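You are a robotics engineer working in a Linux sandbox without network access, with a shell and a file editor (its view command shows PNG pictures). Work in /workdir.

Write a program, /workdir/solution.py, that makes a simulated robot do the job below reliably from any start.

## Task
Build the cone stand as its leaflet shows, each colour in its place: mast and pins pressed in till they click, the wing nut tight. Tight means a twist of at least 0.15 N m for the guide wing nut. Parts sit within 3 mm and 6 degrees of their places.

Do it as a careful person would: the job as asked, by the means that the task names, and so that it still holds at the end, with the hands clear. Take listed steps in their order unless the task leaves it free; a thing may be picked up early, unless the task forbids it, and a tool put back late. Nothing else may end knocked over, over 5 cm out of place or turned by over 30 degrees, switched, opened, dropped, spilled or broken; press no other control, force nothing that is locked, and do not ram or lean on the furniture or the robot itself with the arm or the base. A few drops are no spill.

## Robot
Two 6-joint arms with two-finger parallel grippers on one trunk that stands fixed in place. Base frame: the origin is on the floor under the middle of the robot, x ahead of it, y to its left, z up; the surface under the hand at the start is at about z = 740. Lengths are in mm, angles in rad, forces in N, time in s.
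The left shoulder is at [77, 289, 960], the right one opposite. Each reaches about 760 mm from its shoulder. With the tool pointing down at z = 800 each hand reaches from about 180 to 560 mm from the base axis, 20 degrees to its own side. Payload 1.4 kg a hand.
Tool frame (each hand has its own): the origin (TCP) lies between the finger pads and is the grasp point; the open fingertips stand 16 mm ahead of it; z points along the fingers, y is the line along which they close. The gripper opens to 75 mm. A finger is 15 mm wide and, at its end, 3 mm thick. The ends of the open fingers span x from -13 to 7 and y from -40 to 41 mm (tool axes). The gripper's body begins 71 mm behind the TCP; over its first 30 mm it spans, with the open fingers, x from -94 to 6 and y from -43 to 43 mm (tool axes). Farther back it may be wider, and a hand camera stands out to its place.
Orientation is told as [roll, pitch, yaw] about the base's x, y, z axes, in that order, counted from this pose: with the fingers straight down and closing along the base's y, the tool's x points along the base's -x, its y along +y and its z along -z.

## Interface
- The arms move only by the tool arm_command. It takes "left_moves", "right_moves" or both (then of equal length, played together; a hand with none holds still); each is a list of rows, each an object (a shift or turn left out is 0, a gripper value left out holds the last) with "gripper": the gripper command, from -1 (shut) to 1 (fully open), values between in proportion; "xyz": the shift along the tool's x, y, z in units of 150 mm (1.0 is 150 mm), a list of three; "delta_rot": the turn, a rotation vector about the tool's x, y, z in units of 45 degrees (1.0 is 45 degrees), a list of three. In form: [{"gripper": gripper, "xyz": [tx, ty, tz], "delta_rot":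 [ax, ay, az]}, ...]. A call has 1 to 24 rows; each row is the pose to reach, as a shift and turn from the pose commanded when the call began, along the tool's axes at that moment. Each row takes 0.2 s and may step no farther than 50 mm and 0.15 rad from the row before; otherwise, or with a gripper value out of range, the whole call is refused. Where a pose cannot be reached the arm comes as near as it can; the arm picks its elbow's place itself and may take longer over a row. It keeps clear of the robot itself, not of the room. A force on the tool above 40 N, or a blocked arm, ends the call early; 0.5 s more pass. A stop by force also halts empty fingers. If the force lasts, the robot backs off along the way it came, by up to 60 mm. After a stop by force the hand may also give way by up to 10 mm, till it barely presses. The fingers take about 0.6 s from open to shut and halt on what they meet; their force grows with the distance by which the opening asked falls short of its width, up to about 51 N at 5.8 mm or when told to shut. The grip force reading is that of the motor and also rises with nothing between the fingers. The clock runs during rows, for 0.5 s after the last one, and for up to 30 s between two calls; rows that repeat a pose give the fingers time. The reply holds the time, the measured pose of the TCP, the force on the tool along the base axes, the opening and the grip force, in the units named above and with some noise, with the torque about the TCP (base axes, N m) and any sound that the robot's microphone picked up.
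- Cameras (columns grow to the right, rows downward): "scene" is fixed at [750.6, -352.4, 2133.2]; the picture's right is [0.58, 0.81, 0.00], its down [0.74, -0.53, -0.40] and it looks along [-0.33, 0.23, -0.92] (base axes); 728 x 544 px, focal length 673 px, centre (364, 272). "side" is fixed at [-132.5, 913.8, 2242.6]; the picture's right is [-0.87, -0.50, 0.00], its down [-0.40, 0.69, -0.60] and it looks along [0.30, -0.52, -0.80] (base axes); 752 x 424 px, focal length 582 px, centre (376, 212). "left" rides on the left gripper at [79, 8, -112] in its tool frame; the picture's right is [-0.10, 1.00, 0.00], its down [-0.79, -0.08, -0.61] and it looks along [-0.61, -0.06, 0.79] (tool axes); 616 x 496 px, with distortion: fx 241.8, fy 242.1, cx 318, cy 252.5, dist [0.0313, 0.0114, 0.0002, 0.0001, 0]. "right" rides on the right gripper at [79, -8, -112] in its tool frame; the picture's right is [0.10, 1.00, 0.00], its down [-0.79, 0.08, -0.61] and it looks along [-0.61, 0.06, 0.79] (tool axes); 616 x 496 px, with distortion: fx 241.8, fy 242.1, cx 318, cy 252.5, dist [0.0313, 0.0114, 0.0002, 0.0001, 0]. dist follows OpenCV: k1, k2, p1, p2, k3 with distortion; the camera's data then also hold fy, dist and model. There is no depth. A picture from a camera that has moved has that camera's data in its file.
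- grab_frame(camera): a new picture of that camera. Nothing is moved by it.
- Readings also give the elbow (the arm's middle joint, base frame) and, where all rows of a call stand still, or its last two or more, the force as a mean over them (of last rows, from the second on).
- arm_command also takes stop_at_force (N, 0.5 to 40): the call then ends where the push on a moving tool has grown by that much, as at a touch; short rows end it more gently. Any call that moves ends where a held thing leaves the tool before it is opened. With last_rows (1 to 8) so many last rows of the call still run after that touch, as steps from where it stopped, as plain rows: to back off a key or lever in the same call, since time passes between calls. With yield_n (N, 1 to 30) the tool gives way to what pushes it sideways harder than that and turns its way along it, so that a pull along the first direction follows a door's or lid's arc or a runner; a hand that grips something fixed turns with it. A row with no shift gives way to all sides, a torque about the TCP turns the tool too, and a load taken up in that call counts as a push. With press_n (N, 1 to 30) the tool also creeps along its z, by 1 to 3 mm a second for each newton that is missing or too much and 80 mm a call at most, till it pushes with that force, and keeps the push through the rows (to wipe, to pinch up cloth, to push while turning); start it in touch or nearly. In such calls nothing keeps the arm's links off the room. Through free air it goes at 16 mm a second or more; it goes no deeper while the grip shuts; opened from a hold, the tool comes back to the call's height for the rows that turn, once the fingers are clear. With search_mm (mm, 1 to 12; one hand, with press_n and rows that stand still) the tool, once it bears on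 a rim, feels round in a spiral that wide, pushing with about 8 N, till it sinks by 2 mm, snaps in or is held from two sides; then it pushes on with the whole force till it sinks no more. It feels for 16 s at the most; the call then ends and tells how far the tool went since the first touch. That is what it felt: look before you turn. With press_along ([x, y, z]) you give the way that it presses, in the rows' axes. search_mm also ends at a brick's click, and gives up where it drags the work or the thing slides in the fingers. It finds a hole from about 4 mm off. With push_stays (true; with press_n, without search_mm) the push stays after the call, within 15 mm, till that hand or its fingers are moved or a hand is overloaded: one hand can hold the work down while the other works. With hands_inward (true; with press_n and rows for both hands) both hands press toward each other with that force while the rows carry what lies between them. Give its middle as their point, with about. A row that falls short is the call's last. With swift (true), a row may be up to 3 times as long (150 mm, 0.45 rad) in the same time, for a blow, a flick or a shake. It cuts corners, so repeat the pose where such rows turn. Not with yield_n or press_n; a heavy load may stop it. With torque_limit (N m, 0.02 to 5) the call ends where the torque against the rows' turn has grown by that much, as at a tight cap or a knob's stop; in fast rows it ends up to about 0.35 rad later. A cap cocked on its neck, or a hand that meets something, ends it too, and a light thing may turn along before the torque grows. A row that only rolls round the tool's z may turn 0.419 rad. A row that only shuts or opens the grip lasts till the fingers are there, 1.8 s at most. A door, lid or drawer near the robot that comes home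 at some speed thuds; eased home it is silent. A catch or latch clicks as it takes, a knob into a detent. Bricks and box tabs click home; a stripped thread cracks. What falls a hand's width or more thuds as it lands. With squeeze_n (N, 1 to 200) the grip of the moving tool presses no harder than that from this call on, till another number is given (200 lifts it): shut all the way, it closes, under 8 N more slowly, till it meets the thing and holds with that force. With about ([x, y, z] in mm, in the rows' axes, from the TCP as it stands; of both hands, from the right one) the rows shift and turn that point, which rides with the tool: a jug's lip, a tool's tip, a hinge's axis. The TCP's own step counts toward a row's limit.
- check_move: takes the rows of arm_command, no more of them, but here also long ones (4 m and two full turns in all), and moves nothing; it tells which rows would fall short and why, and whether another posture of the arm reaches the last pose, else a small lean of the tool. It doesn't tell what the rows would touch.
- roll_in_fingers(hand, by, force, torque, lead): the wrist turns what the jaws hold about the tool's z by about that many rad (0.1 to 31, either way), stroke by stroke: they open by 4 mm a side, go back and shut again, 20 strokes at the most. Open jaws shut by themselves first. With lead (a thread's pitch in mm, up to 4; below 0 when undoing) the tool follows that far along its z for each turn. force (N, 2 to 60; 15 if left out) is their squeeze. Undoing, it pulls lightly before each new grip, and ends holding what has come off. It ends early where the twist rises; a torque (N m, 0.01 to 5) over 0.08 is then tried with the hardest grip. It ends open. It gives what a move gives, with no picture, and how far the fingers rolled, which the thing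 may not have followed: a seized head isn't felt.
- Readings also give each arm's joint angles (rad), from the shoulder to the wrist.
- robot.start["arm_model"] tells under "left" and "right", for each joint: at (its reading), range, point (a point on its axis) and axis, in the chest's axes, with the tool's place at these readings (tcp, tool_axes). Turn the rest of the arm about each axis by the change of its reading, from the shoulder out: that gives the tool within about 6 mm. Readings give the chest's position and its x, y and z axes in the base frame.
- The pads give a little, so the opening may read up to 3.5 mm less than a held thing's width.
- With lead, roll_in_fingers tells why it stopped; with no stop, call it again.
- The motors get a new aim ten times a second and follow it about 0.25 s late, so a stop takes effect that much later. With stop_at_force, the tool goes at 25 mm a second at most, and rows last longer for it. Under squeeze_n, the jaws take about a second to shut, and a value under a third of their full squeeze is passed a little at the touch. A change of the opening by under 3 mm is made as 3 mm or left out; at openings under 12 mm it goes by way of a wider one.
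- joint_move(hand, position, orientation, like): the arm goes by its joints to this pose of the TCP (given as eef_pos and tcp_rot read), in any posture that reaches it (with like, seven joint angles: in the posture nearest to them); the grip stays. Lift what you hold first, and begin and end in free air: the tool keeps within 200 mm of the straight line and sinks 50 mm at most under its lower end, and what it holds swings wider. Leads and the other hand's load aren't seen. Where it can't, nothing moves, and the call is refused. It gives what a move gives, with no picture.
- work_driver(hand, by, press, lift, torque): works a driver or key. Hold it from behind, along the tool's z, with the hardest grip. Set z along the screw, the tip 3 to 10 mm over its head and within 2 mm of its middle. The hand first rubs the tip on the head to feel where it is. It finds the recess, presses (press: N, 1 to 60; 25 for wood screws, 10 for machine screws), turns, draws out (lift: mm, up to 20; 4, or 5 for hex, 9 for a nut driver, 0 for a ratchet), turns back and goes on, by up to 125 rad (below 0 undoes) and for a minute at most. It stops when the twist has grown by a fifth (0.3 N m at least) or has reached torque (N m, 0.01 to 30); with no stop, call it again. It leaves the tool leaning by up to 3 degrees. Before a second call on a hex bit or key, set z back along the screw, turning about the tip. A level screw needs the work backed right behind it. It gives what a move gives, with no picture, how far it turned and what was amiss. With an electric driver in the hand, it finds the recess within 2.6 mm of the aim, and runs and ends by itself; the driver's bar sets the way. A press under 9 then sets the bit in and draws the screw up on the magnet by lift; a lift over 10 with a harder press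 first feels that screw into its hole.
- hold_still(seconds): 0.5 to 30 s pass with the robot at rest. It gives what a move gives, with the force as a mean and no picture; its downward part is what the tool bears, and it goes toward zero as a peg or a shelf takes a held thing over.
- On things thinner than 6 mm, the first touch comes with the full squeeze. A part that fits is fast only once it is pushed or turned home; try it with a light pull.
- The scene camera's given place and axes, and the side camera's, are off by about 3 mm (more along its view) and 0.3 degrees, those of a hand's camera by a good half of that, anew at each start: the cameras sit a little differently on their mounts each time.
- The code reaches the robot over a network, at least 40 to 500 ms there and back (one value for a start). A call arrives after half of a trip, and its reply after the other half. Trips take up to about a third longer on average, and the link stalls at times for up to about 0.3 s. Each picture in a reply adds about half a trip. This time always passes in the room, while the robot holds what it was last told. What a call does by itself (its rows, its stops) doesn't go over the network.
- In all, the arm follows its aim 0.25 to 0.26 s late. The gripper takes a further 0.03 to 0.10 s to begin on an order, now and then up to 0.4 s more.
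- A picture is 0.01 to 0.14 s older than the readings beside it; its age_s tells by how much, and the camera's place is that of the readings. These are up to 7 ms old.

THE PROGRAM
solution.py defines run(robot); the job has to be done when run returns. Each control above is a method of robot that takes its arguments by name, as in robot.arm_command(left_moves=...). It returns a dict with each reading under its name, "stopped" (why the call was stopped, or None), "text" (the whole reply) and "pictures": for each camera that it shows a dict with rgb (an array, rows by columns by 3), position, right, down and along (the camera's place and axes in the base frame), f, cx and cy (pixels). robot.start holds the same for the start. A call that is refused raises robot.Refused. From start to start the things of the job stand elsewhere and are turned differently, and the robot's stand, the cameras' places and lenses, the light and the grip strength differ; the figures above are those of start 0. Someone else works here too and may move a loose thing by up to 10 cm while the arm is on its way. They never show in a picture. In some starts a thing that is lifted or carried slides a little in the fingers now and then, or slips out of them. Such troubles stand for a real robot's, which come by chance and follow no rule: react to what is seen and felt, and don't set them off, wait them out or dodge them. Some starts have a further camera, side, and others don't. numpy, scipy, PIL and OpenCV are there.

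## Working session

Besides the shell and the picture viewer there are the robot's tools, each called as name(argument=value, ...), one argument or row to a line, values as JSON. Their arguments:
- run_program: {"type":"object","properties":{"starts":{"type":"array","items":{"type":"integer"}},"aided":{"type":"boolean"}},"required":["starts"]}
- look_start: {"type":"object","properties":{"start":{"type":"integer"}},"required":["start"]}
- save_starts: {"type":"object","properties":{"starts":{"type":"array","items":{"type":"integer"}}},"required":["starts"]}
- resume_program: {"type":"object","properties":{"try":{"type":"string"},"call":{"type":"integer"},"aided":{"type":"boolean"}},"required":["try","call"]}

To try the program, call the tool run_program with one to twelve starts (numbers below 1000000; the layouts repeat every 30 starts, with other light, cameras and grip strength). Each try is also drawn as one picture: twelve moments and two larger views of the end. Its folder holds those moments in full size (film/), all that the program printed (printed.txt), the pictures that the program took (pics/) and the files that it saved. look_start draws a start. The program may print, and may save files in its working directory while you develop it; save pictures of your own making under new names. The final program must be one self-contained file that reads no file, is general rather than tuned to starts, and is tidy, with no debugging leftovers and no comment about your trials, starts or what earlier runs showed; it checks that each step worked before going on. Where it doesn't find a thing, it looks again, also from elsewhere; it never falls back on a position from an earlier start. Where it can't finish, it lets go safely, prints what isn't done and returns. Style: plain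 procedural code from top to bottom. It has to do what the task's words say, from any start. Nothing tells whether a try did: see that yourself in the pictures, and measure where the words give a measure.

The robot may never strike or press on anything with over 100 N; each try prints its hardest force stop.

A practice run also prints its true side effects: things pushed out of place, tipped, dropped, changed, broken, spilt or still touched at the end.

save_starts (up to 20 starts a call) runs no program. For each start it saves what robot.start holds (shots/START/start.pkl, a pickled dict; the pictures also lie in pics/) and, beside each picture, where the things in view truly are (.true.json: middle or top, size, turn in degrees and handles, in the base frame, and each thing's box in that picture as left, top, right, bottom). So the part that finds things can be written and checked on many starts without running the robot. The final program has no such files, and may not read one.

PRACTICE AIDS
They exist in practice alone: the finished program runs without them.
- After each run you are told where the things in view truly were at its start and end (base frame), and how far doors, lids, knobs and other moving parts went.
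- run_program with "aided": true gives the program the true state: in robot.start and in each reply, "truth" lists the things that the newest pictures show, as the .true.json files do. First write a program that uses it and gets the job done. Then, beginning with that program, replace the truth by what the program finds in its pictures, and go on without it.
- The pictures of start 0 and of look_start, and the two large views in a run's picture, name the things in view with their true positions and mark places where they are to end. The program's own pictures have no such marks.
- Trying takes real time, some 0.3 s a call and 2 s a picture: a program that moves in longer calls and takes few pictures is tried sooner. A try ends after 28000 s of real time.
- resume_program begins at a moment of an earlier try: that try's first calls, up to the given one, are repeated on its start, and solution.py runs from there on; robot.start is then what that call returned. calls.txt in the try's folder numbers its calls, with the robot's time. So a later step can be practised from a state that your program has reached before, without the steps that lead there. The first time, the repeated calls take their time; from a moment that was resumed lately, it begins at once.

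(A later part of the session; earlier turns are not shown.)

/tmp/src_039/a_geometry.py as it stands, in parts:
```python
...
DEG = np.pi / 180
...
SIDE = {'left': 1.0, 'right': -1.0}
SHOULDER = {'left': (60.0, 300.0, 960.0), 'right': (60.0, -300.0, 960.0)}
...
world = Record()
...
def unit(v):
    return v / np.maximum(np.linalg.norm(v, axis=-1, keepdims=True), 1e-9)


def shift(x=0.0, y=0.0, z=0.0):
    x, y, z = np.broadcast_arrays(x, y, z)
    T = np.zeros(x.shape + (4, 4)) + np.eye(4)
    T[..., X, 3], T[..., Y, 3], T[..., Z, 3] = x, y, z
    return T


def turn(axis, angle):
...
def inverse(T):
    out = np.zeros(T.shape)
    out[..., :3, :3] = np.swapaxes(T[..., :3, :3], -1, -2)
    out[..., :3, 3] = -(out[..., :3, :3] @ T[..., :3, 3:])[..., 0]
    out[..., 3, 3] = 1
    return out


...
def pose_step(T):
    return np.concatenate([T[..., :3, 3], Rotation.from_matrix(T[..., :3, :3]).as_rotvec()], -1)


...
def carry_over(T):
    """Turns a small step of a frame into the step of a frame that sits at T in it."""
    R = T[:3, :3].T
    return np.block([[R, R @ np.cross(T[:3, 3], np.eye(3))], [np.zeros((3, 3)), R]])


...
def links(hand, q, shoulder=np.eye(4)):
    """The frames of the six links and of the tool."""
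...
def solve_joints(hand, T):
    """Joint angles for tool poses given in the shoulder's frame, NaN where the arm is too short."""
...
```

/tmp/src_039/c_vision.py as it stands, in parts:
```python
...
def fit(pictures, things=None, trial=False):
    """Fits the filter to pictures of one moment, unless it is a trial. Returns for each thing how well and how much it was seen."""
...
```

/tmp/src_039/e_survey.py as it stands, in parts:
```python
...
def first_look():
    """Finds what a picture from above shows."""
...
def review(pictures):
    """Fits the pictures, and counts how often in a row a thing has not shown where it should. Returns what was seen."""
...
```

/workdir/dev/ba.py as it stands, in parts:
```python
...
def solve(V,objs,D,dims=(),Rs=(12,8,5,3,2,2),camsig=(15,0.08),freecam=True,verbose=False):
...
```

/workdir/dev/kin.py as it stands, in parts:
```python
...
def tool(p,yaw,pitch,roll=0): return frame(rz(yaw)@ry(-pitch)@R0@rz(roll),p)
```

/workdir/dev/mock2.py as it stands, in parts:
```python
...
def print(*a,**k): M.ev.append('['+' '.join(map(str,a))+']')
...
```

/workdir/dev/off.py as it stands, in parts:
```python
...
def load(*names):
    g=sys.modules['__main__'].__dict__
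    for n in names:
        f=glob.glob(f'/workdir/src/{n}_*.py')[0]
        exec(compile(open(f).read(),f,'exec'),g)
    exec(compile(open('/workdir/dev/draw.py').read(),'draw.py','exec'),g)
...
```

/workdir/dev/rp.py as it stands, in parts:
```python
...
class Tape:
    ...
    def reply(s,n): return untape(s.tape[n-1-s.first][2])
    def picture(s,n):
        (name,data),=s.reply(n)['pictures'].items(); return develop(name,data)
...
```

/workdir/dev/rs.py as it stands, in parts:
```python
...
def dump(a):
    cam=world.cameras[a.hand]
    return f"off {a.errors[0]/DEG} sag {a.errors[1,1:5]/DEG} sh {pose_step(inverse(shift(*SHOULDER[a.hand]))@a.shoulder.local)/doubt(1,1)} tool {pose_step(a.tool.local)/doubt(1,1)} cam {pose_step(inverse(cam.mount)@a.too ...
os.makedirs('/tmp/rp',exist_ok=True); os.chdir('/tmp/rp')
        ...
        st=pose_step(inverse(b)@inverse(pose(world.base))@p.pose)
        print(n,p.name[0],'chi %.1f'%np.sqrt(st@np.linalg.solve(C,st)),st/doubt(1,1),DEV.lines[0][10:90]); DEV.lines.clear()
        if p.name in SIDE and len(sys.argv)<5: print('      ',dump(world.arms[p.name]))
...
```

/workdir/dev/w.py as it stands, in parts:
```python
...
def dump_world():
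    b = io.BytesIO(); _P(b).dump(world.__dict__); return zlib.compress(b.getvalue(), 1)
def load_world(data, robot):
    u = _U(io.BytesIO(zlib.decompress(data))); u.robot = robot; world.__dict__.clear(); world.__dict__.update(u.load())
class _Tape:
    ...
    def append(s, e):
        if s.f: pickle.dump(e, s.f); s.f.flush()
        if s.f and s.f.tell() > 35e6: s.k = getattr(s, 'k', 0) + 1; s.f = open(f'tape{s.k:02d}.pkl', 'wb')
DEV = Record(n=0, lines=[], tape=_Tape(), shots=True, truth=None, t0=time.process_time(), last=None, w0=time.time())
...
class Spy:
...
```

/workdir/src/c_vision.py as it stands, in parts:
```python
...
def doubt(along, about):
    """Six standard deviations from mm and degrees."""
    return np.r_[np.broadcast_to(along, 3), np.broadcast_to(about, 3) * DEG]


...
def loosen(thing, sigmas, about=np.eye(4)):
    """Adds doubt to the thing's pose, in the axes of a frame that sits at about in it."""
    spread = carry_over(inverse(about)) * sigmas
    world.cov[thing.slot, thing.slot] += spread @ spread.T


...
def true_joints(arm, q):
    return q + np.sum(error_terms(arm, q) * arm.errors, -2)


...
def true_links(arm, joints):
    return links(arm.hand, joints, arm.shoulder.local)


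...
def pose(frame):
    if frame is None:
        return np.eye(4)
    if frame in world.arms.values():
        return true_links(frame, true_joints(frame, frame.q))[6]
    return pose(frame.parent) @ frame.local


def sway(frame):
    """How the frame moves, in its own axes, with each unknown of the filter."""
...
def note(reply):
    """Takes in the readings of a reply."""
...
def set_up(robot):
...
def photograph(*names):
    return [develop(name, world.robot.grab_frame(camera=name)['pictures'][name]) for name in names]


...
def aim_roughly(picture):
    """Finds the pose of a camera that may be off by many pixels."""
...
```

View /tmp/s.png

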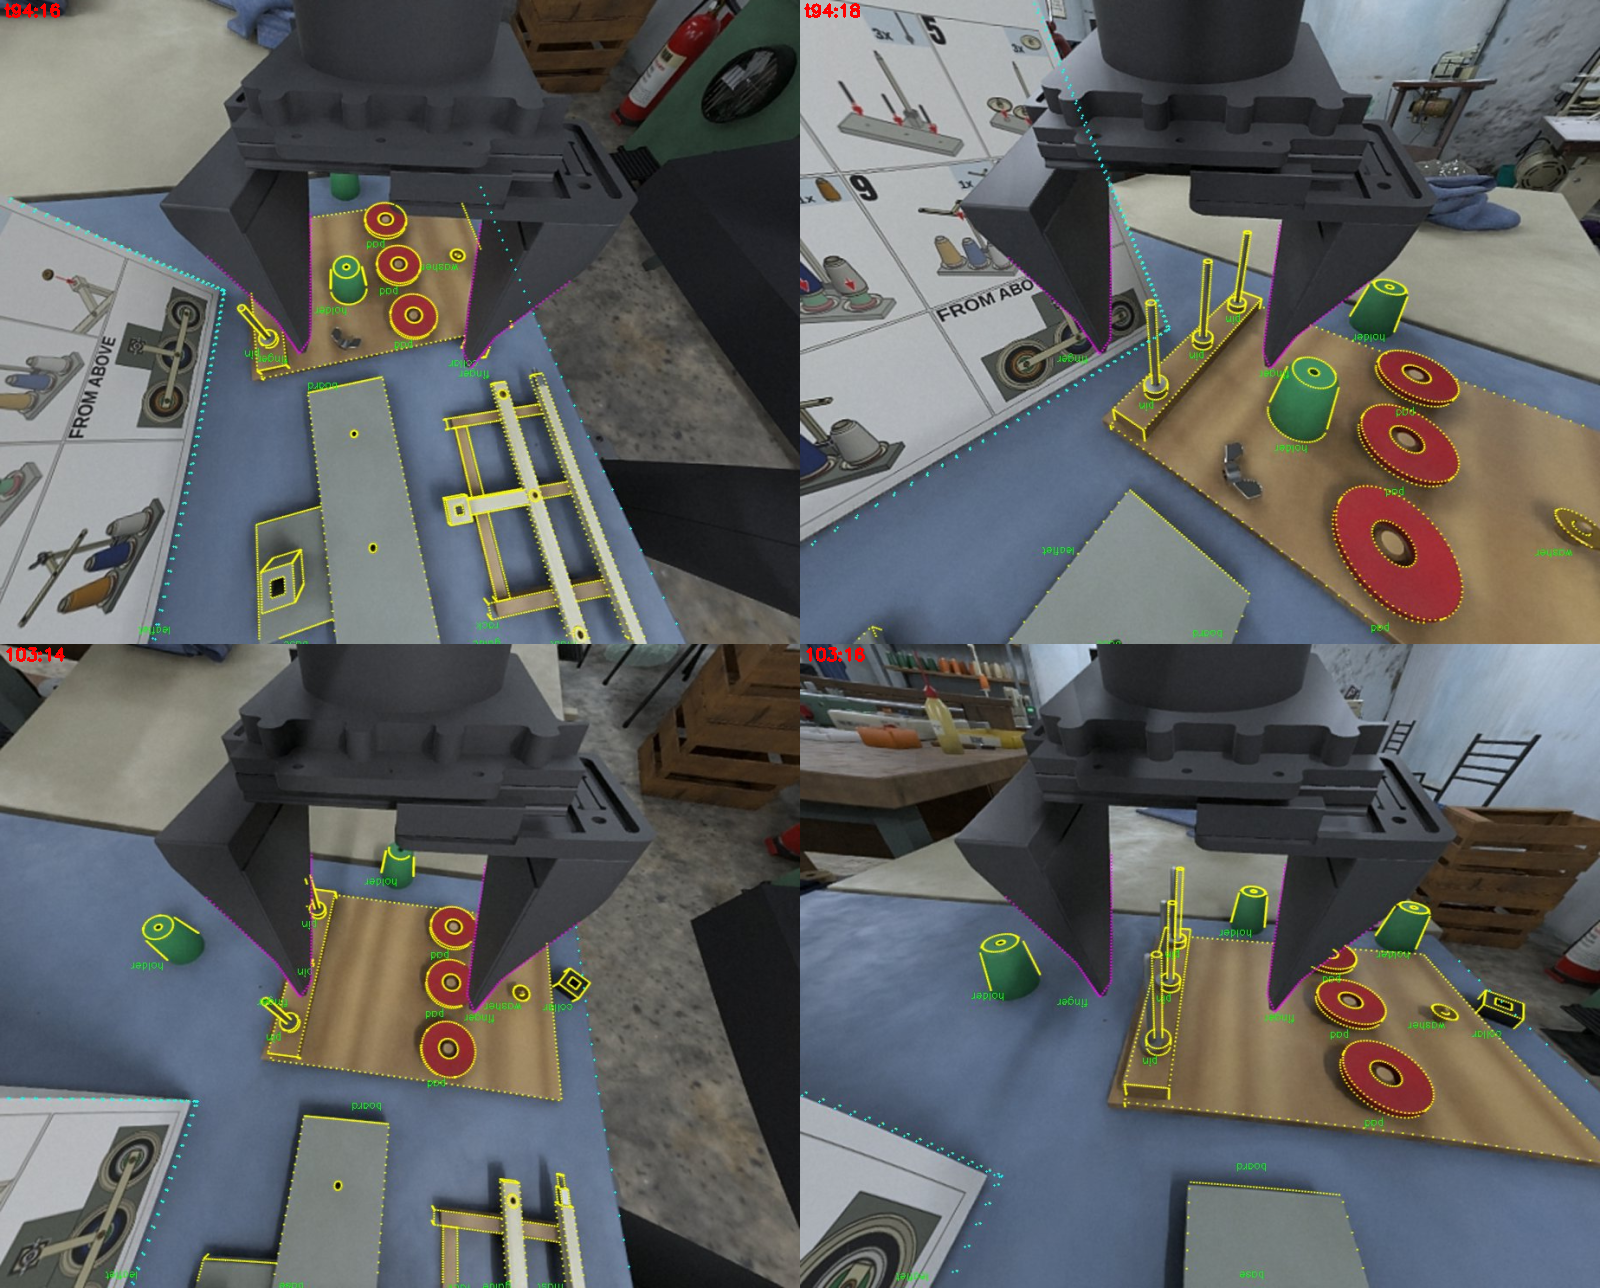

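```bash
cd /workdir; cat > /tmp/a.py <<'EOF'
import sys,glob; sys.path.insert(0,'/workdir/dev'); import rp
np.set_printoptions(precision=1)
for run in ('94','103','99','106','111','114'):
    ck0(sorted(glob.glob(f'/workdir/runs/039_start{run}/ck_*'))[-1]); t=Tape(f'/workdir/runs/039_start{run}')
    for hand,a in world.arms.items():
        D=[]
        for e in t.tape:
            if e[0]=='arm_command' and hand+'_moves' in e[1] and not isinstance(e[2],str):
                r=e[2]; T=links(hand,np.delete(r[hand+'_joint angles'],2),shift(*SHOULDER[hand]))[6]
                R=shift(*r[hand+'_eef_pos']); R[:3,:3]=Rotation.from_euler('xyz', r[hand + '_tcp_rot']).as_matrix() @ turn(Y, np.pi)[:3, :3]
                D.append(np.r_[(R-T)[:3,3],Rotation.from_matrix(R[:3,:3]@T[:3,:3].T).as_rotvec()/DEG])
        D=np.array(D); print(run,hand,len(D),'read-FK mean',D.mean(0),'sd',D.std(0),'sh',pose_step(inverse(shift(*SHOULDER[a.hand]))@a.shoulder.local)/doubt(1,1),r['chest position'])
    del t
EOF
OMP_NUM_THREADS=1 python3 /tmp/a.py
```

```text
94 left 97 read-FK mean [-0.  0. -0. -0.  0.  0.] sd [0.2 0.3 0.3 0.  0.1 0.1] sh [ 5.1  5.2 -5.  -0.3 -0.8  0.2] [-0.0, 0.0, 960.0]
94 right 306 read-FK mean [ 0. -0.  0. -0. -0. -0.] sd [0.2 0.3 0.3 0.  0.1 0.1] sh [13.4  6.4 -6.8  0.3 -0.1  0. ] [-0.0, 0.0, 960.0]
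103 left 121 read-FK mean [-0. -0.  0.  0.  0. -0.] sd [0.3 0.3 0.3 0.1 0.1 0.1] sh [10.6 -4.1 -3.9 -0.1 -0.9 -0.2] [0.0, -0.1, 959.9]
103 right 139 read-FK mean [-0.  0. -0.  0.  0.  0.] sd [0.2 0.3 0.3 0.1 0.1 0.1] sh [ 4.9 -3.5 -0.9 -0.9 -0.9 -0.3] [0.0, -0.1, 959.9]
99 left 324 read-FK mean [ 0. -0. -0. -0. -0. -0.] sd [0.3 0.3 0.3 0.1 0.1 0.1] sh [-8.7  0.8  1.7 -0.1 -0.8  0. ] [-0.0, -0.0, 960.0]
99 right 371 read-FK mean [ 0. -0. -0. -0.  0. -0.] sd [0.3 0.3 0.3 0.1 0.1 0.1] sh [16.1  0.6 -1.8 -0.2 -0.9 -0.4] [-0.0, -0.0, 960.0]
106 left 469 read-FK mean [ 0.  0. -0.  0.  0.  0.] sd [0.3 0.3 0.3 0.1 0.1 0.1] sh [-13.4  -3.9   1.5  -0.2  -1.1  -0.1] [-0.0, 0.1, 959.9]
106 right 407 read-FK mean [-0.  0.  0.  0. -0.  0.] sd [0.3 0.3 0.3 0.  0.1 0.1] sh [ 7.  -2.1 -0.7 -0.2 -0.8  0.1] [-0.0, 0.1, 959.9]
111 left 321 read-FK mean [ 0. -0.  0. -0. -0. -0.] sd [0.3 0.3 0.3 0.  0.1 0.1] sh [-1.  -6.1 -1.8 -0.1 -1.1 -0. ] [0.1, -0.1, 959.8]
111 right 128 read-FK mean [-0.   0.1  0.   0.  -0.   0. ] sd [0.3 0.3 0.4 0.  0.1 0.1] sh [ 4.5 -6.4  0.6 -0.3 -0.9 -0. ] [0.1, -0.1, 959.8]
114 left 141 read-FK mean [-0.1  0.  -0.   0.   0.   0. ] sd [0.3 0.3 0.3 0.1 0.1 0.1] sh [-11.8   1.3   0.4  -0.   -1.3   0.3] [-0.1, 0.0, 960.1]
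114 right 643 read-FK mean [ 0. -0. -0.  0. -0. -0.] sd [0.2 0.3 0.3 0.  0.1 0.1] sh [ 1.7 -5.9 -1.6 -0.2 -0.6 -0. ] [-0.1, 0.0, 960.1]
```

```bash
cd /workdir; cat > /tmp/a.py <<'EOF'
import sys,glob; sys.path.insert(0,'/workdir/dev'); import rp
np.set_printoptions(precision=1)
def dump(a):
    cam=world.cameras[a.hand]
    return f"off {a.errors[0]/DEG} sag {a.errors[1,1:5]/DEG} sh {pose_step(inverse(shift(*SHOULDER[a.hand]))@a.shoulder.local)/doubt(1,1)} tool {pose_step(a.tool.local)/doubt(1,1)} cam {pose_step(inverse(cam.mount)@a.tool.local@cam.local)/doubt(1,1)}"
os.chdir('/tmp/rp'); DEV.shots=False
t=Tape('/workdir/runs/039_start'+sys.argv[1]); spy=Spy(t); set_up(spy)
n=next(i+1 for i,e in enumerate(t.tape) if e[0]=='grab_frame'); note(t.reply(n-1)); t.i=n-1; first_look()
def step(n,free=False):
    for k in (n-3,n-2,n-1):
        if t.tape[k-1][0]!='grab_frame': note(t.reply(k))
    p=t.picture(n)
    if free: loosen(world.arms[p.name].tool,doubt(12,1.5))
    rows=sway(p.camera)-carry_over(inverse(pose(world.base))@pose(p.camera))@sway(world.base); C=rows@world.cov@rows.T; b=inverse(pose(world.base))@p.pose
    tb=pose(world.arms[p.name].tool)
    DEV.lines.clear(); aim_roughly(p); review([p]); st=pose_step(inverse(b)@inverse(pose(world.base))@p.pose); ta=pose(world.arms[p.name].tool)
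    print(n,p.name[0],'chi %.1f'%np.sqrt(st@np.linalg.solve(C,st)),(ta-tb)[:3,3],Rotation.from_matrix(ta[:3,:3]@tb[:3,:3].T).as_rotvec()/DEG,DEV.lines[0][10:90])
for n in eval(sys.argv[2]): step(n)
print(dump(world.arms['right'])); w=dump_world()
for n in eval(sys.argv[3]): load_world(w,spy); step(n,True); print(world.arms['right'].q/DEG, solve_joints('right',inverse(shift(*SHOULDER['right']))@pose(world.arms['right'].tool)@shift(1.1,0,-2.1))/DEG)
EOF
OMP_NUM_THREADS=1 python3 /tmp/a.py 94 7,9,11,20,23,27,25,33,35 16,18 > /tmp/o1 & OMP_NUM_THREADS=1 python3 /tmp/a.py 103 7,9,11,18,27 14,16 >/tmp/o2; wait; cat /tmp/o1 /tmp/o2
```

```text
7 l chi 1.7 [-1.5  5.4 -3.8] [-0.1  3.1  1.1] left wash:0.20/10
9 l chi 1.4 [ 2.4 -1.9 -0. ] [-0.1  0.  -0.3] left 
11 l chi 1.2 [-0.4  0.1  0.6] [ 0.1  0.  -0.1] left mast:0.42/72 whit:0.08/148
20 r chi 3.5 [-3.9 -6.6 -8.9] [-0.1  5.8 -2.5] right 
23 r chi 0.9 [ 0.3 -0.6  0.1] [-0.1 -0.   0. ] right dish:0.47/22
27 r chi 2.1 [ 0.1 -2.4 -0.1] [-0.2  0.2  0. ] right dish:0.00/12 gold:0.43/47
25 r chi 1.2 [-0.   0.1 -1.8] [-0.1  0.1  0. ] right mast:0.48/67
33 r chi 0.8 [ 0.4  0.1 -0.1] [ 0.1 -0.   0. ] right 
35 r chi 2.3 [ 1.6 -0.3  0.8] [-0.  -0.3 -0. ] right 
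off [-0.   0.7  0.5  4.5  0.6  2.5] sag [0.1 0.  0.4 0.7] sh [20.8 -5.2 -0.3 -0.1 -0.9 -0. ] tool [-0.8  0.2  2.2 -0.1 -0.2  0. ] cam [-0.5  0.5 -1.8 -0.2  0.1  0.3]
16 r chi 0.9 [-9.7 -0.4  1.2] [ 0.5 -0.4  0.1] right 
[ -4.8  39.9  55.6  80.7  74.8 100.5] [ -5.7  44.   49.7  87.8  75.3 102.2]
18 r chi 1.3 [-16.    3.   -0.3] [0.3 0.5 0.1] right 
[ -1.6  58.3  40.   67.7 101.8  54.6] [ -2.   62.1  34.5  75.4 102.2  56.9]
7 l chi 1.7 [ 0.8 -0.2 -2. ] [-0.1  2.6 -0.7] left 
9 l chi 2.5 [-0.8  1.2 -2.2] [-0.5  0.3  0.1] left whit:0.54/42
11 l chi 1.8 [ 2.4  1.  -1.2] [ 0.2 -0.1 -0. ] left 
18 r chi 3.2 [  2.3 -14.2  -8.9] [-4.9  3.   1. ] right pin:0.21/27
27 r chi 2.4 [1.1 0.4 2.2] [ 0.  -0.1 -0.1] right 
off [ 0.2  0.6  0.4  4.2  2.  -1.3] sag [0.  0.  0.4 0.9] sh [17.4  0.6 -1.6 -0.4 -1.   0.1] tool [-1.   0.3  2.1  0.1 -0.1 -0.1] cam [ 1.2 -0.1  2.   0.   0.  -0.1]
14 r chi 0.2 [-0.7  2.  -0. ] [-0.  -0.3 -0. ] right 
[-6.5 37.5 60.9 83.  73.8 83.1] [-5.6 42.2 53.5 89.9 76.3 82.5]
16 r chi 1.2 [-10.5  -7.8  -3.7] [ 0.1  0.4 -0.9] right 
[  9.   58.   40.3  79.3 102.4 100.6] [  8.3  62.2  34.2  86.6 104.8  99.3]
```

```bash
cd /workdir; cat > /tmp/a.py <<'EOF'
import sys,glob; sys.path.insert(0,'/workdir/dev'); import rp
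np.set_printoptions(precision=1)
for run in sorted(glob.glob('/workdir/runs/039*')):
    ck0(sorted(glob.glob(run+'/ck_*'))[-1]); t=Tape(run); last=None; L={'left':[],'right':[]}
    for i,e in enumerate(t.tape):
        if isinstance(e[2],str): continue
        if e[0]=='arm_command': last=e[2]
        elif e[1]['camera'] in SIDE:
            h=e[1]['camera']; q=np.delete(last[h+'_joint angles'],2)
            L[h].append((i+1,int(q[2]/DEG)))
    for h,a in world.arms.items(): print(run[-3:],h,'t',(a.shoulder.local[:3,3]-SHOULDER[h]),len(L[h]),' '.join(f'{n}:{j}' for n,j in L[h] if j<65)[:170])
    del t
EOF
OMP_NUM_THREADS=1 python3 /tmp/a.py; tail -qn1 runs/039*/log.txt
```

```text
101 left t [ 0.9 -0.2 -0.4] 182 63:62 463:55 465:50 470:46 732:47 734:50 749:56 765:60 767:62 777:64 822:41 864:59 911:40 952:61 992:41 995:32 1036:59 1077:42 1163:42 1248:42 1336:41 1339:46 1426:40
101 right t [ 9.9 -1.  -3.8] 192 113:52 118:54 136:63 322:63 327:57 528:64 530:62 535:58 804:56 807:39 828:63 840:56 892:31 928:55 976:55 979:37 1011:56 1059:56 1062:37 1092:55 1146:33 1149:54 1181:56 12
102 left t [-4.6  2.3 -3.3] 81 7:57 9:35 11:45 349:44 353:45 577:58 579:59 613:60 616:64 746:41 748:52 751:42 753:31 763:36 816:61 826:33 880:61 890:40 938:61 947:36 1002:60 1012:35 1061:61 1070:38 111
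102 right t [-2.   2.9  0.1] 195 15:60 17:33 72:50 74:53 133:42 136:37 169:61 171:56 175:51 228:63 230:62 303:60 478:54 481:57 537:60 542:53 689:59 693:54 695:53 710:43 737:54 776:43 780:33 782:32 784:47
103 left t [10.6 -4.1 -3.9] 54 7:63 9:51 131:62 135:60 137:50 171:52 178:63 182:58 184:50 186:35 227:63 231:58 233:48 283:63 287:60 289:52 331:63 335:59 337:53 377:63 381:60 383:52 385:37 416:56 423:63
103 right t [ 4.9 -3.5 -0.9] 94 14:61 16:40 115:62 118:63 120:60 127:58 161:64 164:63 166:60 174:57 209:64 212:63 214:59 223:59 270:63 272:61 279:58 327:57 364:64 366:61 373:58 410:62 412:60 419:56
105 left t [-6.2 -0.9 -1.8] 44 35:38 37:43 42:37 646:61 649:63
105 right t [-6.4 -5.9  0.2] 157 59:56 606:61 611:57 777:61 779:58 794:37 869:60 1020:64 1049:51 1051:55 1060:57 1068:34 1070:45 1073:59 1075:59 1084:59 1086:59
106 left t [-13.4  -3.9   1.5] 138 9:60 607:51 610:55 643:34 647:39 663:50 714:44 730:44 781:48 804:49 829:57 842:59 867:49 874:64 890:50 915:56 928:60 954:44 961:64 977:49 1002:58 1015:58 1042:44 1065:49 
106 right t [ 7.  -2.1 -0.7] 149 119:49 121:51 146:63 294:62 431:62 433:64 457:63 461:55 734:45 738:58 740:52 742:51 751:50 777:40 823:61 863:64 886:64 909:61 973:64 996:59 1038:41 1061:63 1085:59 1171:6
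109 left t [10.  -0.6 -1.7] 67 10:57 295:59 298:61 349:61 464:46 623:57 625:59 652:54 654:55 766:62 769:63 1044:64 1046:62 1048:59
109 right t [ 7.9 -0.8 -2.2] 127 17:64 65:41 67:43 71:39 519:50 521:52 576:61 584:55 685:59 690:50 734:40 736:42 755:52
111 left t [-1.  -6.1 -1.8] 77 8:51 82:55 85:58 135:61 137:51 145:40 419:63 564:36 566:48 574:54 576:48
111 right t [ 4.5 -6.4  0.6] 30 14:58 96:41 187:44 192:47 211:58 490:61 492:61 520:60
114 left t [-11.8   1.3   0.4] 36 10:48 133:55 341:56 344:57 559:41 561:44 571:60 582:64 595:51 597:54 659:54 661:56 676:41 678:46 684:44 787:62
114 right t [ 1.7 -5.9 -1.6] 140 17:62 97:50 99:51 106:48 109:34 112:34 465:58 467:61 528:60 627:62 631:58 713:47 716:51 728:60 743:53 747:56 757:59 770:64
117 left t [ 6.1 -5.5 -2.4] 54 43:60 45:64 50:62 347:64 355:58 628:57 630:57
117 right t [ 3.  -6.1 -1.5] 134 65:60 297:59 299:64 660:62 665:57 714:50 716:52 732:55 746:54 749:55 781:54 789:47 792:53 794:64 798:41 800:36 802:45 804:41 810:36
119 left t [-9.8 -3.7 -1.7] 6 7:64 9:39 91:51
119 right t [ 4.5 -4.6 -0.9] 48 16:60 77:52 80:52 163:61 166:62 180:64 222:63 228:59 292:60 296:54
t94 left t [ 5.1  5.2 -5. ] 24 7:50 9:44 11:59 362:62 373:50 392:48 410:57 470:62 480:49 498:49 516:55 547:60 555:49 573:49 591:55
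t94 right t [13.4  6.4 -6.8] 143 16:55 18:39 152:63 159:47 161:58 164:63 166:37 185:55 192:55 199:51 201:33 203:52 205:60 211:37 213:47 222:60 234:54 240:59 242:64 244:61 246:53 248:58 250:50 252:43 254:
t99 left t [-8.7  0.8  1.7] 85 10:50 374:61 379:54 584:64 787:47 790:51 804:62 817:63
t99 right t [16.1  0.6 -1.8] 94 17:56 71:49 73:52 118:57 121:58 314:62 316:60 321:56 448:44 453:45 478:61 512:57 514:53 522:49 719:64 721:52 725:44 845:36 847:38 849:59 860:43
[1456] CHECKPOINT end cpu 629 wall 5950 MB 243
[1153] CHECKPOINT end cpu 241 wall 3965 MB 257
[432] CHECKPOINT end cpu 154 wall 1425 MB 241
[1286] CHECKPOINT end cpu 109 wall 7101 MB 258
[1199] CHECKPOINT end cpu 152 wall 3872 MB 241
[1086] CHECKPOINT end cpu 116 wall 7189 MB 243
[582] CHECKPOINT end cpu 70 wall 1846 MB 257
[986] CHECKPOINT end cpu 102 wall 5742 MB 244
[1061] CHECKPOINT end cpu 112 wall 6807 MB 243
[324] CHECKPOINT end cpu 47 wall 969 MB 243
[607] CHECKPOINT end cpu 209 wall 2159 MB 256
[908] CHECKPOINT end cpu 141 wall 3545 MB 242
```

```bash
cd /workdir; cat > /tmp/a.py <<'EOF'
import sys,glob; sys.path.insert(0,'/workdir/dev'); import rp
np.set_printoptions(precision=1); R=[]
for run,hands in eval(sys.argv[1]):
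    run=f'/workdir/runs/039_start{run}'; cks=sorted(glob.glob(run+'/ck_*')); t=Tape(run); last=None
    for i,e in enumerate(t.tape[:1000]):
        if isinstance(e[2],str): continue
        if e[0]=='arm_command': last=e[2]; continue
        h=e[1]['camera']
        if h[0] not in hands or h=='scene': continue
        q=np.delete(last[h+'_joint angles'],2)
        if q[2]>75*DEG and i%4: continue
        c=[c for c in cks if int(c[-8:-4])<=i]
        if not c: continue
        ck0(c[-1])
        for e2 in t.tape[max(DEV.n,i-12):i]:
            if e2[0]=='arm_command' and not isinstance(e2[2],str): note(e2[2])
        a=world.arms[h]; a.load=a.load or True; p=t.picture(i+1); loosen(a.shoulder,doubt(6,0.1)); b=pose(world.base); tb=inverse(b)@pose(a.tool)
        F=true_links(a,true_joints(a,a.q)); u=unit((F[3]-F[1])[:3,3]); tt=a.shoulder.local[:3,3]-SHOULDER[h]
        aim_roughly(p); v=fit([p]); good=sum(am for qq,am in v.values() if qq>0.6)
        d=b[:3,:3]@(inverse(pose(world.base))@pose(a.tool)-tb)[:3,3]
        if good>350: R.append((int(run.split('start')[1]),SIDE[h],i+1,q[2]/DEG,tt@u,d@u,*d,*u,a.force[2],q[3]/DEG))
    del t
np.save(sys.argv[2],R)
EOF
export OMP_NUM_THREADS=1; python3 /tmp/a.py "(99,'lr'),(109,'lr'),(114,'lr')" /tmp/r1.npy & python3 /tmp/a.py "(106,'lr'),(101,'r'),(105,'lr')" /tmp/r2.npy; wait; python3 - <<'EOF'
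import numpy as np,cv2
R=np.vstack([np.load('/tmp/r1.npy'),np.load('/tmp/r2.npy')])
for key in sorted({(r[0],r[1]) for r in R}):
    S=R[(R[:,0]==key[0])&(R[:,1]==key[1])]
    print(key[0],key[1],'t %.0f'%np.median(S[:,4]),' '.join('%d-%d: %s |'%(a,b,'%.1f(%d,%.1f)'%(np.median(S[m,5]),m.sum(),S[m,5].std()) if m.any() else '') for a,b in ((25,40),(40,47),(47,55),(55,65),(65,80),(80,170)) for m in [(S[:,3]>=a)&(S[:,3]<b)]))
EOF
```

```text
99.0 -1.0 t 13 25-40:  | 40-47: -0.6(3,0.3) | 47-55:  | 55-65: 0.4(5,0.3) | 65-80: 0.4(3,0.4) | 80-170: -0.3(13,0.8) |
99.0 1.0 t -7 25-40:  | 40-47:  | 47-55:  | 55-65: 0.2(1,0.0) | 65-80: 0.3(3,0.5) | 80-170: 0.1(16,0.8) |
101.0 -1.0 t 4 25-40:  | 40-47:  | 47-55: 1.3(2,0.2) | 55-65: 0.8(2,0.4) | 65-80: 0.7(7,0.6) | 80-170: -0.1(17,0.7) |
105.0 -1.0 t -6 25-40:  | 40-47:  | 47-55:  | 55-65: -0.2(1,0.0) | 65-80:  | 80-170: 0.1(17,0.6) |
105.0 1.0 t -4 25-40: -0.8(2,0.3) | 40-47: -0.9(1,0.0) | 47-55:  | 55-65: -0.0(2,0.1) | 65-80: 0.2(4,0.1) | 80-170: 0.7(8,1.4) |
106.0 -1.0 t 4 25-40:  | 40-47:  | 47-55: -1.1(5,1.0) | 55-65: 0.7(4,1.0) | 65-80: 0.0(4,0.2) | 80-170: -0.1(13,0.6) |
106.0 1.0 t -8 25-40:  | 40-47: -1.0(3,0.5) | 47-55: -0.6(3,0.6) | 55-65: 0.5(3,0.0) | 65-80: 0.4(4,0.1) | 80-170: 0.1(20,0.8) |
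109.0 -1.0 t 5 25-40:  | 40-47: -1.7(2,0.2) | 47-55: -0.1(2,0.0) | 55-65:  | 65-80: 0.1(15,0.4) | 80-170: -0.0(16,0.5) |
109.0 1.0 t 6 25-40:  | 40-47: -0.2(1,0.0) | 47-55: 0.1(1,0.0) | 55-65: 0.3(7,0.4) | 65-80: 0.2(8,0.4) | 80-170: -0.0(5,0.6) |
114.0 -1.0 t -1 25-40: 0.4(1,0.0) | 40-47:  | 47-55: 0.1(4,0.1) | 55-65: 0.1(3,0.1) | 65-80: 0.3(17,0.4) | 80-170: -0.0(23,0.5) |
114.0 1.0 t -8 25-40:  | 40-47: 1.3(5,0.8) | 47-55: 0.1(3,1.6) | 55-65: 0.9(7,0.7) | 65-80: -0.6(1,0.0) | 80-170: -0.0(2,0.5) |
```

```bash
cd /workdir; cat > /tmp/a.py <<'EOF'
import sys,glob; sys.path.insert(0,'/workdir/dev'); import rp
np.set_printoptions(precision=1)
def dump(a):
    cam=world.cameras[a.hand]
    return f"off {a.errors[0]/DEG} sag {a.errors[1,1:5]/DEG} sh {pose_step(inverse(shift(*SHOULDER[a.hand]))@a.shoulder.local)/doubt(1,1)}"
os.chdir('/tmp/rp'); DEV.shots=False
t=Tape('/workdir/runs/039_start'+sys.argv[1]); spy=Spy(t); set_up(spy)
n0=next(i+1 for i,e in enumerate(t.tape) if e[0]=='grab_frame'); note(t.reply(n0-1)); t.i=n0-1; first_look()
def step(n,free=False):
    for k in (n-3,n-2,n-1):
        if t.tape[k-1][0]!='grab_frame': note(t.reply(k))
    p=t.picture(n); a=world.arms[p.name]
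    if free: loosen(a.tool,doubt(10,1.0)); a.load=True
    rows=sway(p.camera)-carry_over(inverse(pose(world.base))@pose(p.camera))@sway(world.base); C=rows@world.cov@rows.T; b=inverse(pose(world.base))@p.pose
    tb=pose(a.tool)
    DEV.lines.clear(); aim_roughly(p); v=fit([p]); st=pose_step(inverse(b)@inverse(pose(world.base))@p.pose); ta=pose(a.tool)
    if free: print(n,p.name[0],'good %4.0f'%sum(am for q,am in v.values() if q>0.6),(ta-tb)[:3,3],Rotation.from_matrix(ta[:3,:3]@tb[:3,:3].T).as_rotvec()/DEG,'q',a.q/DEG, solve_joints(a.hand,inverse(shift(*SHOULDER[a.hand]))@pose(a.tool)@shift(1.1,0,-2.1))/DEG-a.q/DEG)
P=[];last=None
for i,e in enumerate(t.tape):
    if isinstance(e[2],str): continue
    if e[0]=='arm_command': last=e[2]
    elif e[1]['camera'] in SIDE: h=e[1]['camera']; P.append((i+1,h,last[h+'_joint angles'][3]/DEG))
for n,h,j in P:
    if n<38 and (h!=sys.argv[2] or j>70): step(n)
print(dump(world.arms[sys.argv[2]])); w=dump_world()
for n,h,j in sorted([p for p in P if p[1]==sys.argv[2] and p[2]<60 and p[0]<int(sys.argv[3])],key=lambda p:p[2])[:12]: load_world(w,spy); step(n,True)
EOF
export OMP_NUM_THREADS=1; (python3 /tmp/a.py 94 right 260; python3 /tmp/a.py 101 right 1100) > /tmp/o1 & (python3 /tmp/a.py 99 right 530;python3 /tmp/a.py 119 left 300) >/tmp/o2; wait; cat /tmp/o1 /tmp/o2
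```

```text
off [-0.   0.5  0.5  4.5  0.5  2.4] sag [0.  0.  0.4 0.8] sh [20.5 -4.9 -1.  -0.2 -0.8 -0. ]
201 r good  116 [-23.6   9.3 -15.2] [ 1.5  1.6 -1.7] q [-5.2 63.6 32.9 75.9 74.4 98. ] [ 0.  -0.4  5.8  1.3 -0.3  4.5]
166 r good  629 [-20.    8.1   0.3] [0.4 0.5 0.9] q [ 14.6  63.8  37.   42.1  52.5 -41.9] [ 0.1  2.7 -3.6  7.5  0.   1.8]
254 r good  924 [-19.4  -0.5  -0.7] [0.7 0.7 0. ] q [14.5 64.5 37.1 73.7 74.7 87.4] [-0.7  1.1 -0.2  5.3  0.4  1.7]
211 r good   83 [-14.   10.9  -0.1] [-0.1  0.1 -0.7] q [-44.7  69.   37.3  68.4  89.2  87.4] [1.2 0.3 1.1 4.2 0.5 4.3]
18 r good 1185 [-15.7   3.   -1. ] [0.3 0.5 0.1] q [ -1.6  58.3  40.   67.7 101.8  54.6] [-0.4  3.5 -5.   7.4  0.4  2.2]
252 r good    0 [-17.1  20.3  -8.1] [ 0.3  0.6 -1. ] q [ 29.2  61.1  43.3  33.8 118.7  31.4] [  1.    7.5 -11.3  11.1   1.6   4.5]
213 r good  135 [-9.2 12.9 -0.2] [0.7 0.2 0.3] q [-32.5  61.1  47.7  48.4 114.   50.9] [ 1.1  3.3 -4.9  8.2 -0.   3.6]
159 r good  581 [-12.1  -0.2  -0.3] [0.  0.3 0.2] q [ 10.9  58.3  48.   28.5  66.6 -27.7] [-1.   3.8 -5.8  8.5  0.1  1.6]
250 r good  965 [ 3.1 37.3 -1. ] [1.7 0.4 3.1] q [-21.1  52.6  51.   70.3  89.3  81.9] [  4.1   7.6 -12.5  11.2  -0.8   3.4]
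199 r good  206 [-23.8  18.6  -0.6] [ 0.2 -3.1  0. ] q [-8.5 53.7 51.2 72.5 74.7 79. ] [ 1.3 -5.4 11.3 -3.9  0.2  4. ]
203 r good  751 [-17.6  -2.4   1.2] [ 0.2 -0.9 -0.2] q [ -5.1  52.8  52.2  62.3  75.9 113. ] [-0.8  0.4  0.6  3.9  0.5  1.9]
246 r good  205 [-6.8 32.7 -3.1] [2.8 1.7 1.5] q [-11.7  55.3  54.   68.5  74.6  76.2] [  2.9   7.2 -10.9  10.7  -1.6   3.8]
off [ 0.1  0.6 -0.   1.5  0.5  1.3] sag [ 0.  -0.   0.4  0.9] sh [ 8.7  1.2 -1.5 -0.2 -1.1  0.1]
892 r good    0 [27.5 22.8 -9.8] [ 1.4 -0.1  0.8] q [ 7.6 73.9 31.2 75.7 73.6 81.3] [ 2.   nan  nan  nan -0.2  2.1]
1062 r good    0 [-13.3  -4.5  19.5] [-1.1 -1.1 -0.7] q [24.2 66.2 37.  62.1 94.8 22.5] [ 0.8 -4.   4.1  1.2  3.   2.1]
979 r good    0 [-12.6  -4.   15.6] [-1.4 -0.8 -0.1] q [24.3 65.8 37.1 61.3 94.7 22.8] [ 0.6 -2.8  2.7  1.8  3.   1.5]
807 r good   69 [-12.1  -7.6  18.1] [-2.6 -2.3 -1.9] q [24.4 64.6 40.  60.3 95.  22.6] [ 0.8 -4.6  5.7 -0.1  5.1  3. ]
113 r good  286 [-9.1 -8.9  8.6] [-0.7 -0.8 -0.5] q [54.4 58.1 52.6 37.1 85.9 -6.1] [ 0.1 -2.   3.4  1.   2.7  0.8]
118 r good  659 [-0.9  1.   0.3] [-0.  -0.   0.2] q [54.6 57.7 54.2 34.9 85.7 -5.7] [-0.4  2.6 -3.3  3.1  1.2  0.2]
928 r good    0 [ 1.1 12.4 -5.6] [-0.3  0.5 -1.6] q [31.8 51.  55.4 27.  90.5  0.6] [  1.2   6.5 -10.1   6.3   3.    2.7]
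1092 r good    0 [-0.3 12.3 -7.7] [-0.3  0.2 -1.8] q [31.8 50.9 55.7 27.  90.4  0.6] [ 1.3  5.6 -7.9  4.7  3.3  2.8]
976 r good    0 [-12.8  -9.2  -6.8] [-0.7 -1.   1. ] q [ 14.7  57.1  55.9  64.9  88.8 103.7] [-0.  -1.9  5.5 -2.7  2.2 -0.1]
1011 r good    0 [-0.7 11.2 -7.7] [-0.5  0.1 -1.5] q [31.6 50.8 55.9 26.9 90.3  0.5] [ 1.3  5.3 -7.3  4.5  3.2  2.5]
804 r good    0 [-12.9  -7.3 -11. ] [-1.4 -0.5  0.8] q [ 14.8  57.   56.3  65.3  89.2 104.2] [ 0.4 -0.8  4.2 -2.   2.7  0.6]
1059 r good    0 [-12.1  -4.6 -12.5] [-1.   0.9  0.3] q [ 15.   57.1  56.6  65.3  88.6 103.5] [0.1 1.3 0.6 0.8 1.9 1.1]
off [-0.3  0.4  0.2  2.8 -2.3 -0.7] sag [ 0.  -0.   0.4  1. ] sh [15.3 -4.2 -0.9 -0.3 -0.9 -0.2]
448 r good  302 [-0.3  0.6  1. ] [-0.5 -0.1  0.2] q [47.3 53.9 43.8 49.2 91.4  2.2] [-1.8  4.1 -6.5  6.2 -1.9 -2.5]
453 r good  307 [ 0.9 -0.4 -0. ] [-0.5 -0.   0. ] q [47.6 53.7 45.6 47.4 91.4  2.4] [-1.8  4.2 -6.4  6.2 -1.9 -2.5]
522 r good    0 [ 1.6 -1.  -9.9] [-0.   1.1 -0.2] q [ 1.4 62.9 49.7 38.8 93.5  4.9] [ -1.2   9.9 -16.7  11.   -2.1  -1.1]
71 r good    0 [-5.4  1.5 -6.9] [-0.4 -0.8  0.2] q [ 42.7  40.1  50.   46.5 124.1  34.1] [-1.1  0.5  2.6 -0.9 -1.5 -2.7]
73 r good   24 [-0.2 -2.7 -0.7] [-0.4  0.4  0.4] q [ 43.   39.9  52.3  45.3 123.9  34.5] [-2.1  2.5 -2.5  3.  -2.8 -3.2]
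514 r good  150 [-1.8 -2.7  0.5] [ 0.2  0.7 -0. ] q [ 1.8 61.3 54.1 37.  93.3  4.2] [ -1.5   5.7 -10.9   8.9  -2.5  -1.5]
17 r good 1004 [ 0.7 -0.2  0.9] [ 0.3 -0.   0.1] q [ 19.   50.   56.3  75.8 106.2 109.1] [-1.6  4.8 -8.4  6.3 -1.7 -1.8]
321 r good  321 [ 2.1  0.9 -9.5] [ 0.9 -1.8 -0.2] q [68.5 61.6 56.9 33.8 88.9 -4.7] [-2.1  1.1  3.1 -1.6 -0.8 -2.8]
118 r good  706 [ 1.4 -0.5  1.3] [-0.3 -0.2  0.1] q [48.3 54.7 58.  33.4 92.7  2.8] [-2.2  2.8 -4.   4.8 -2.1 -2.7]
512 r good  154 [-1.6 -0.4  0.8] [-0.3  0.4  0. ] q [ 1.  56.4 58.1 37.8 92.9  3.3] [-1.1  4.7 -8.6  7.4 -1.9 -1.4]
121 r good  695 [ 0.2 -0.2  0.1] [-0.3 -0.2  0. ] q [48.1 55.8 58.7 31.9 92.2  3. ] [-2.   2.6 -3.4  4.5 -2.  -2.6]
off [-0.1  0.4  0.3 -1.8 -0.6  3.1] sag [0.1 0.  0.4 0.9] sh [-11.3   2.3   0.7   0.   -1.2   0.1]
9 l good  764 [ 0.5 -0.9  0.4] [-0.   0.1 -0. ] q [ 26.1  59.9  39.4  76.9 104.3  67.6] [ 0.2 -4.4  8.4 -5.1 -0.2  3.8]
91 l good  954 [0.5 0.4 0.9] [-0.3 -0.2 -0.3] q [ 24.   45.6  51.4  37.6  47.8 -34.5] [-0.  -3.8  6.7 -4.2 -0.1  3. ]
```

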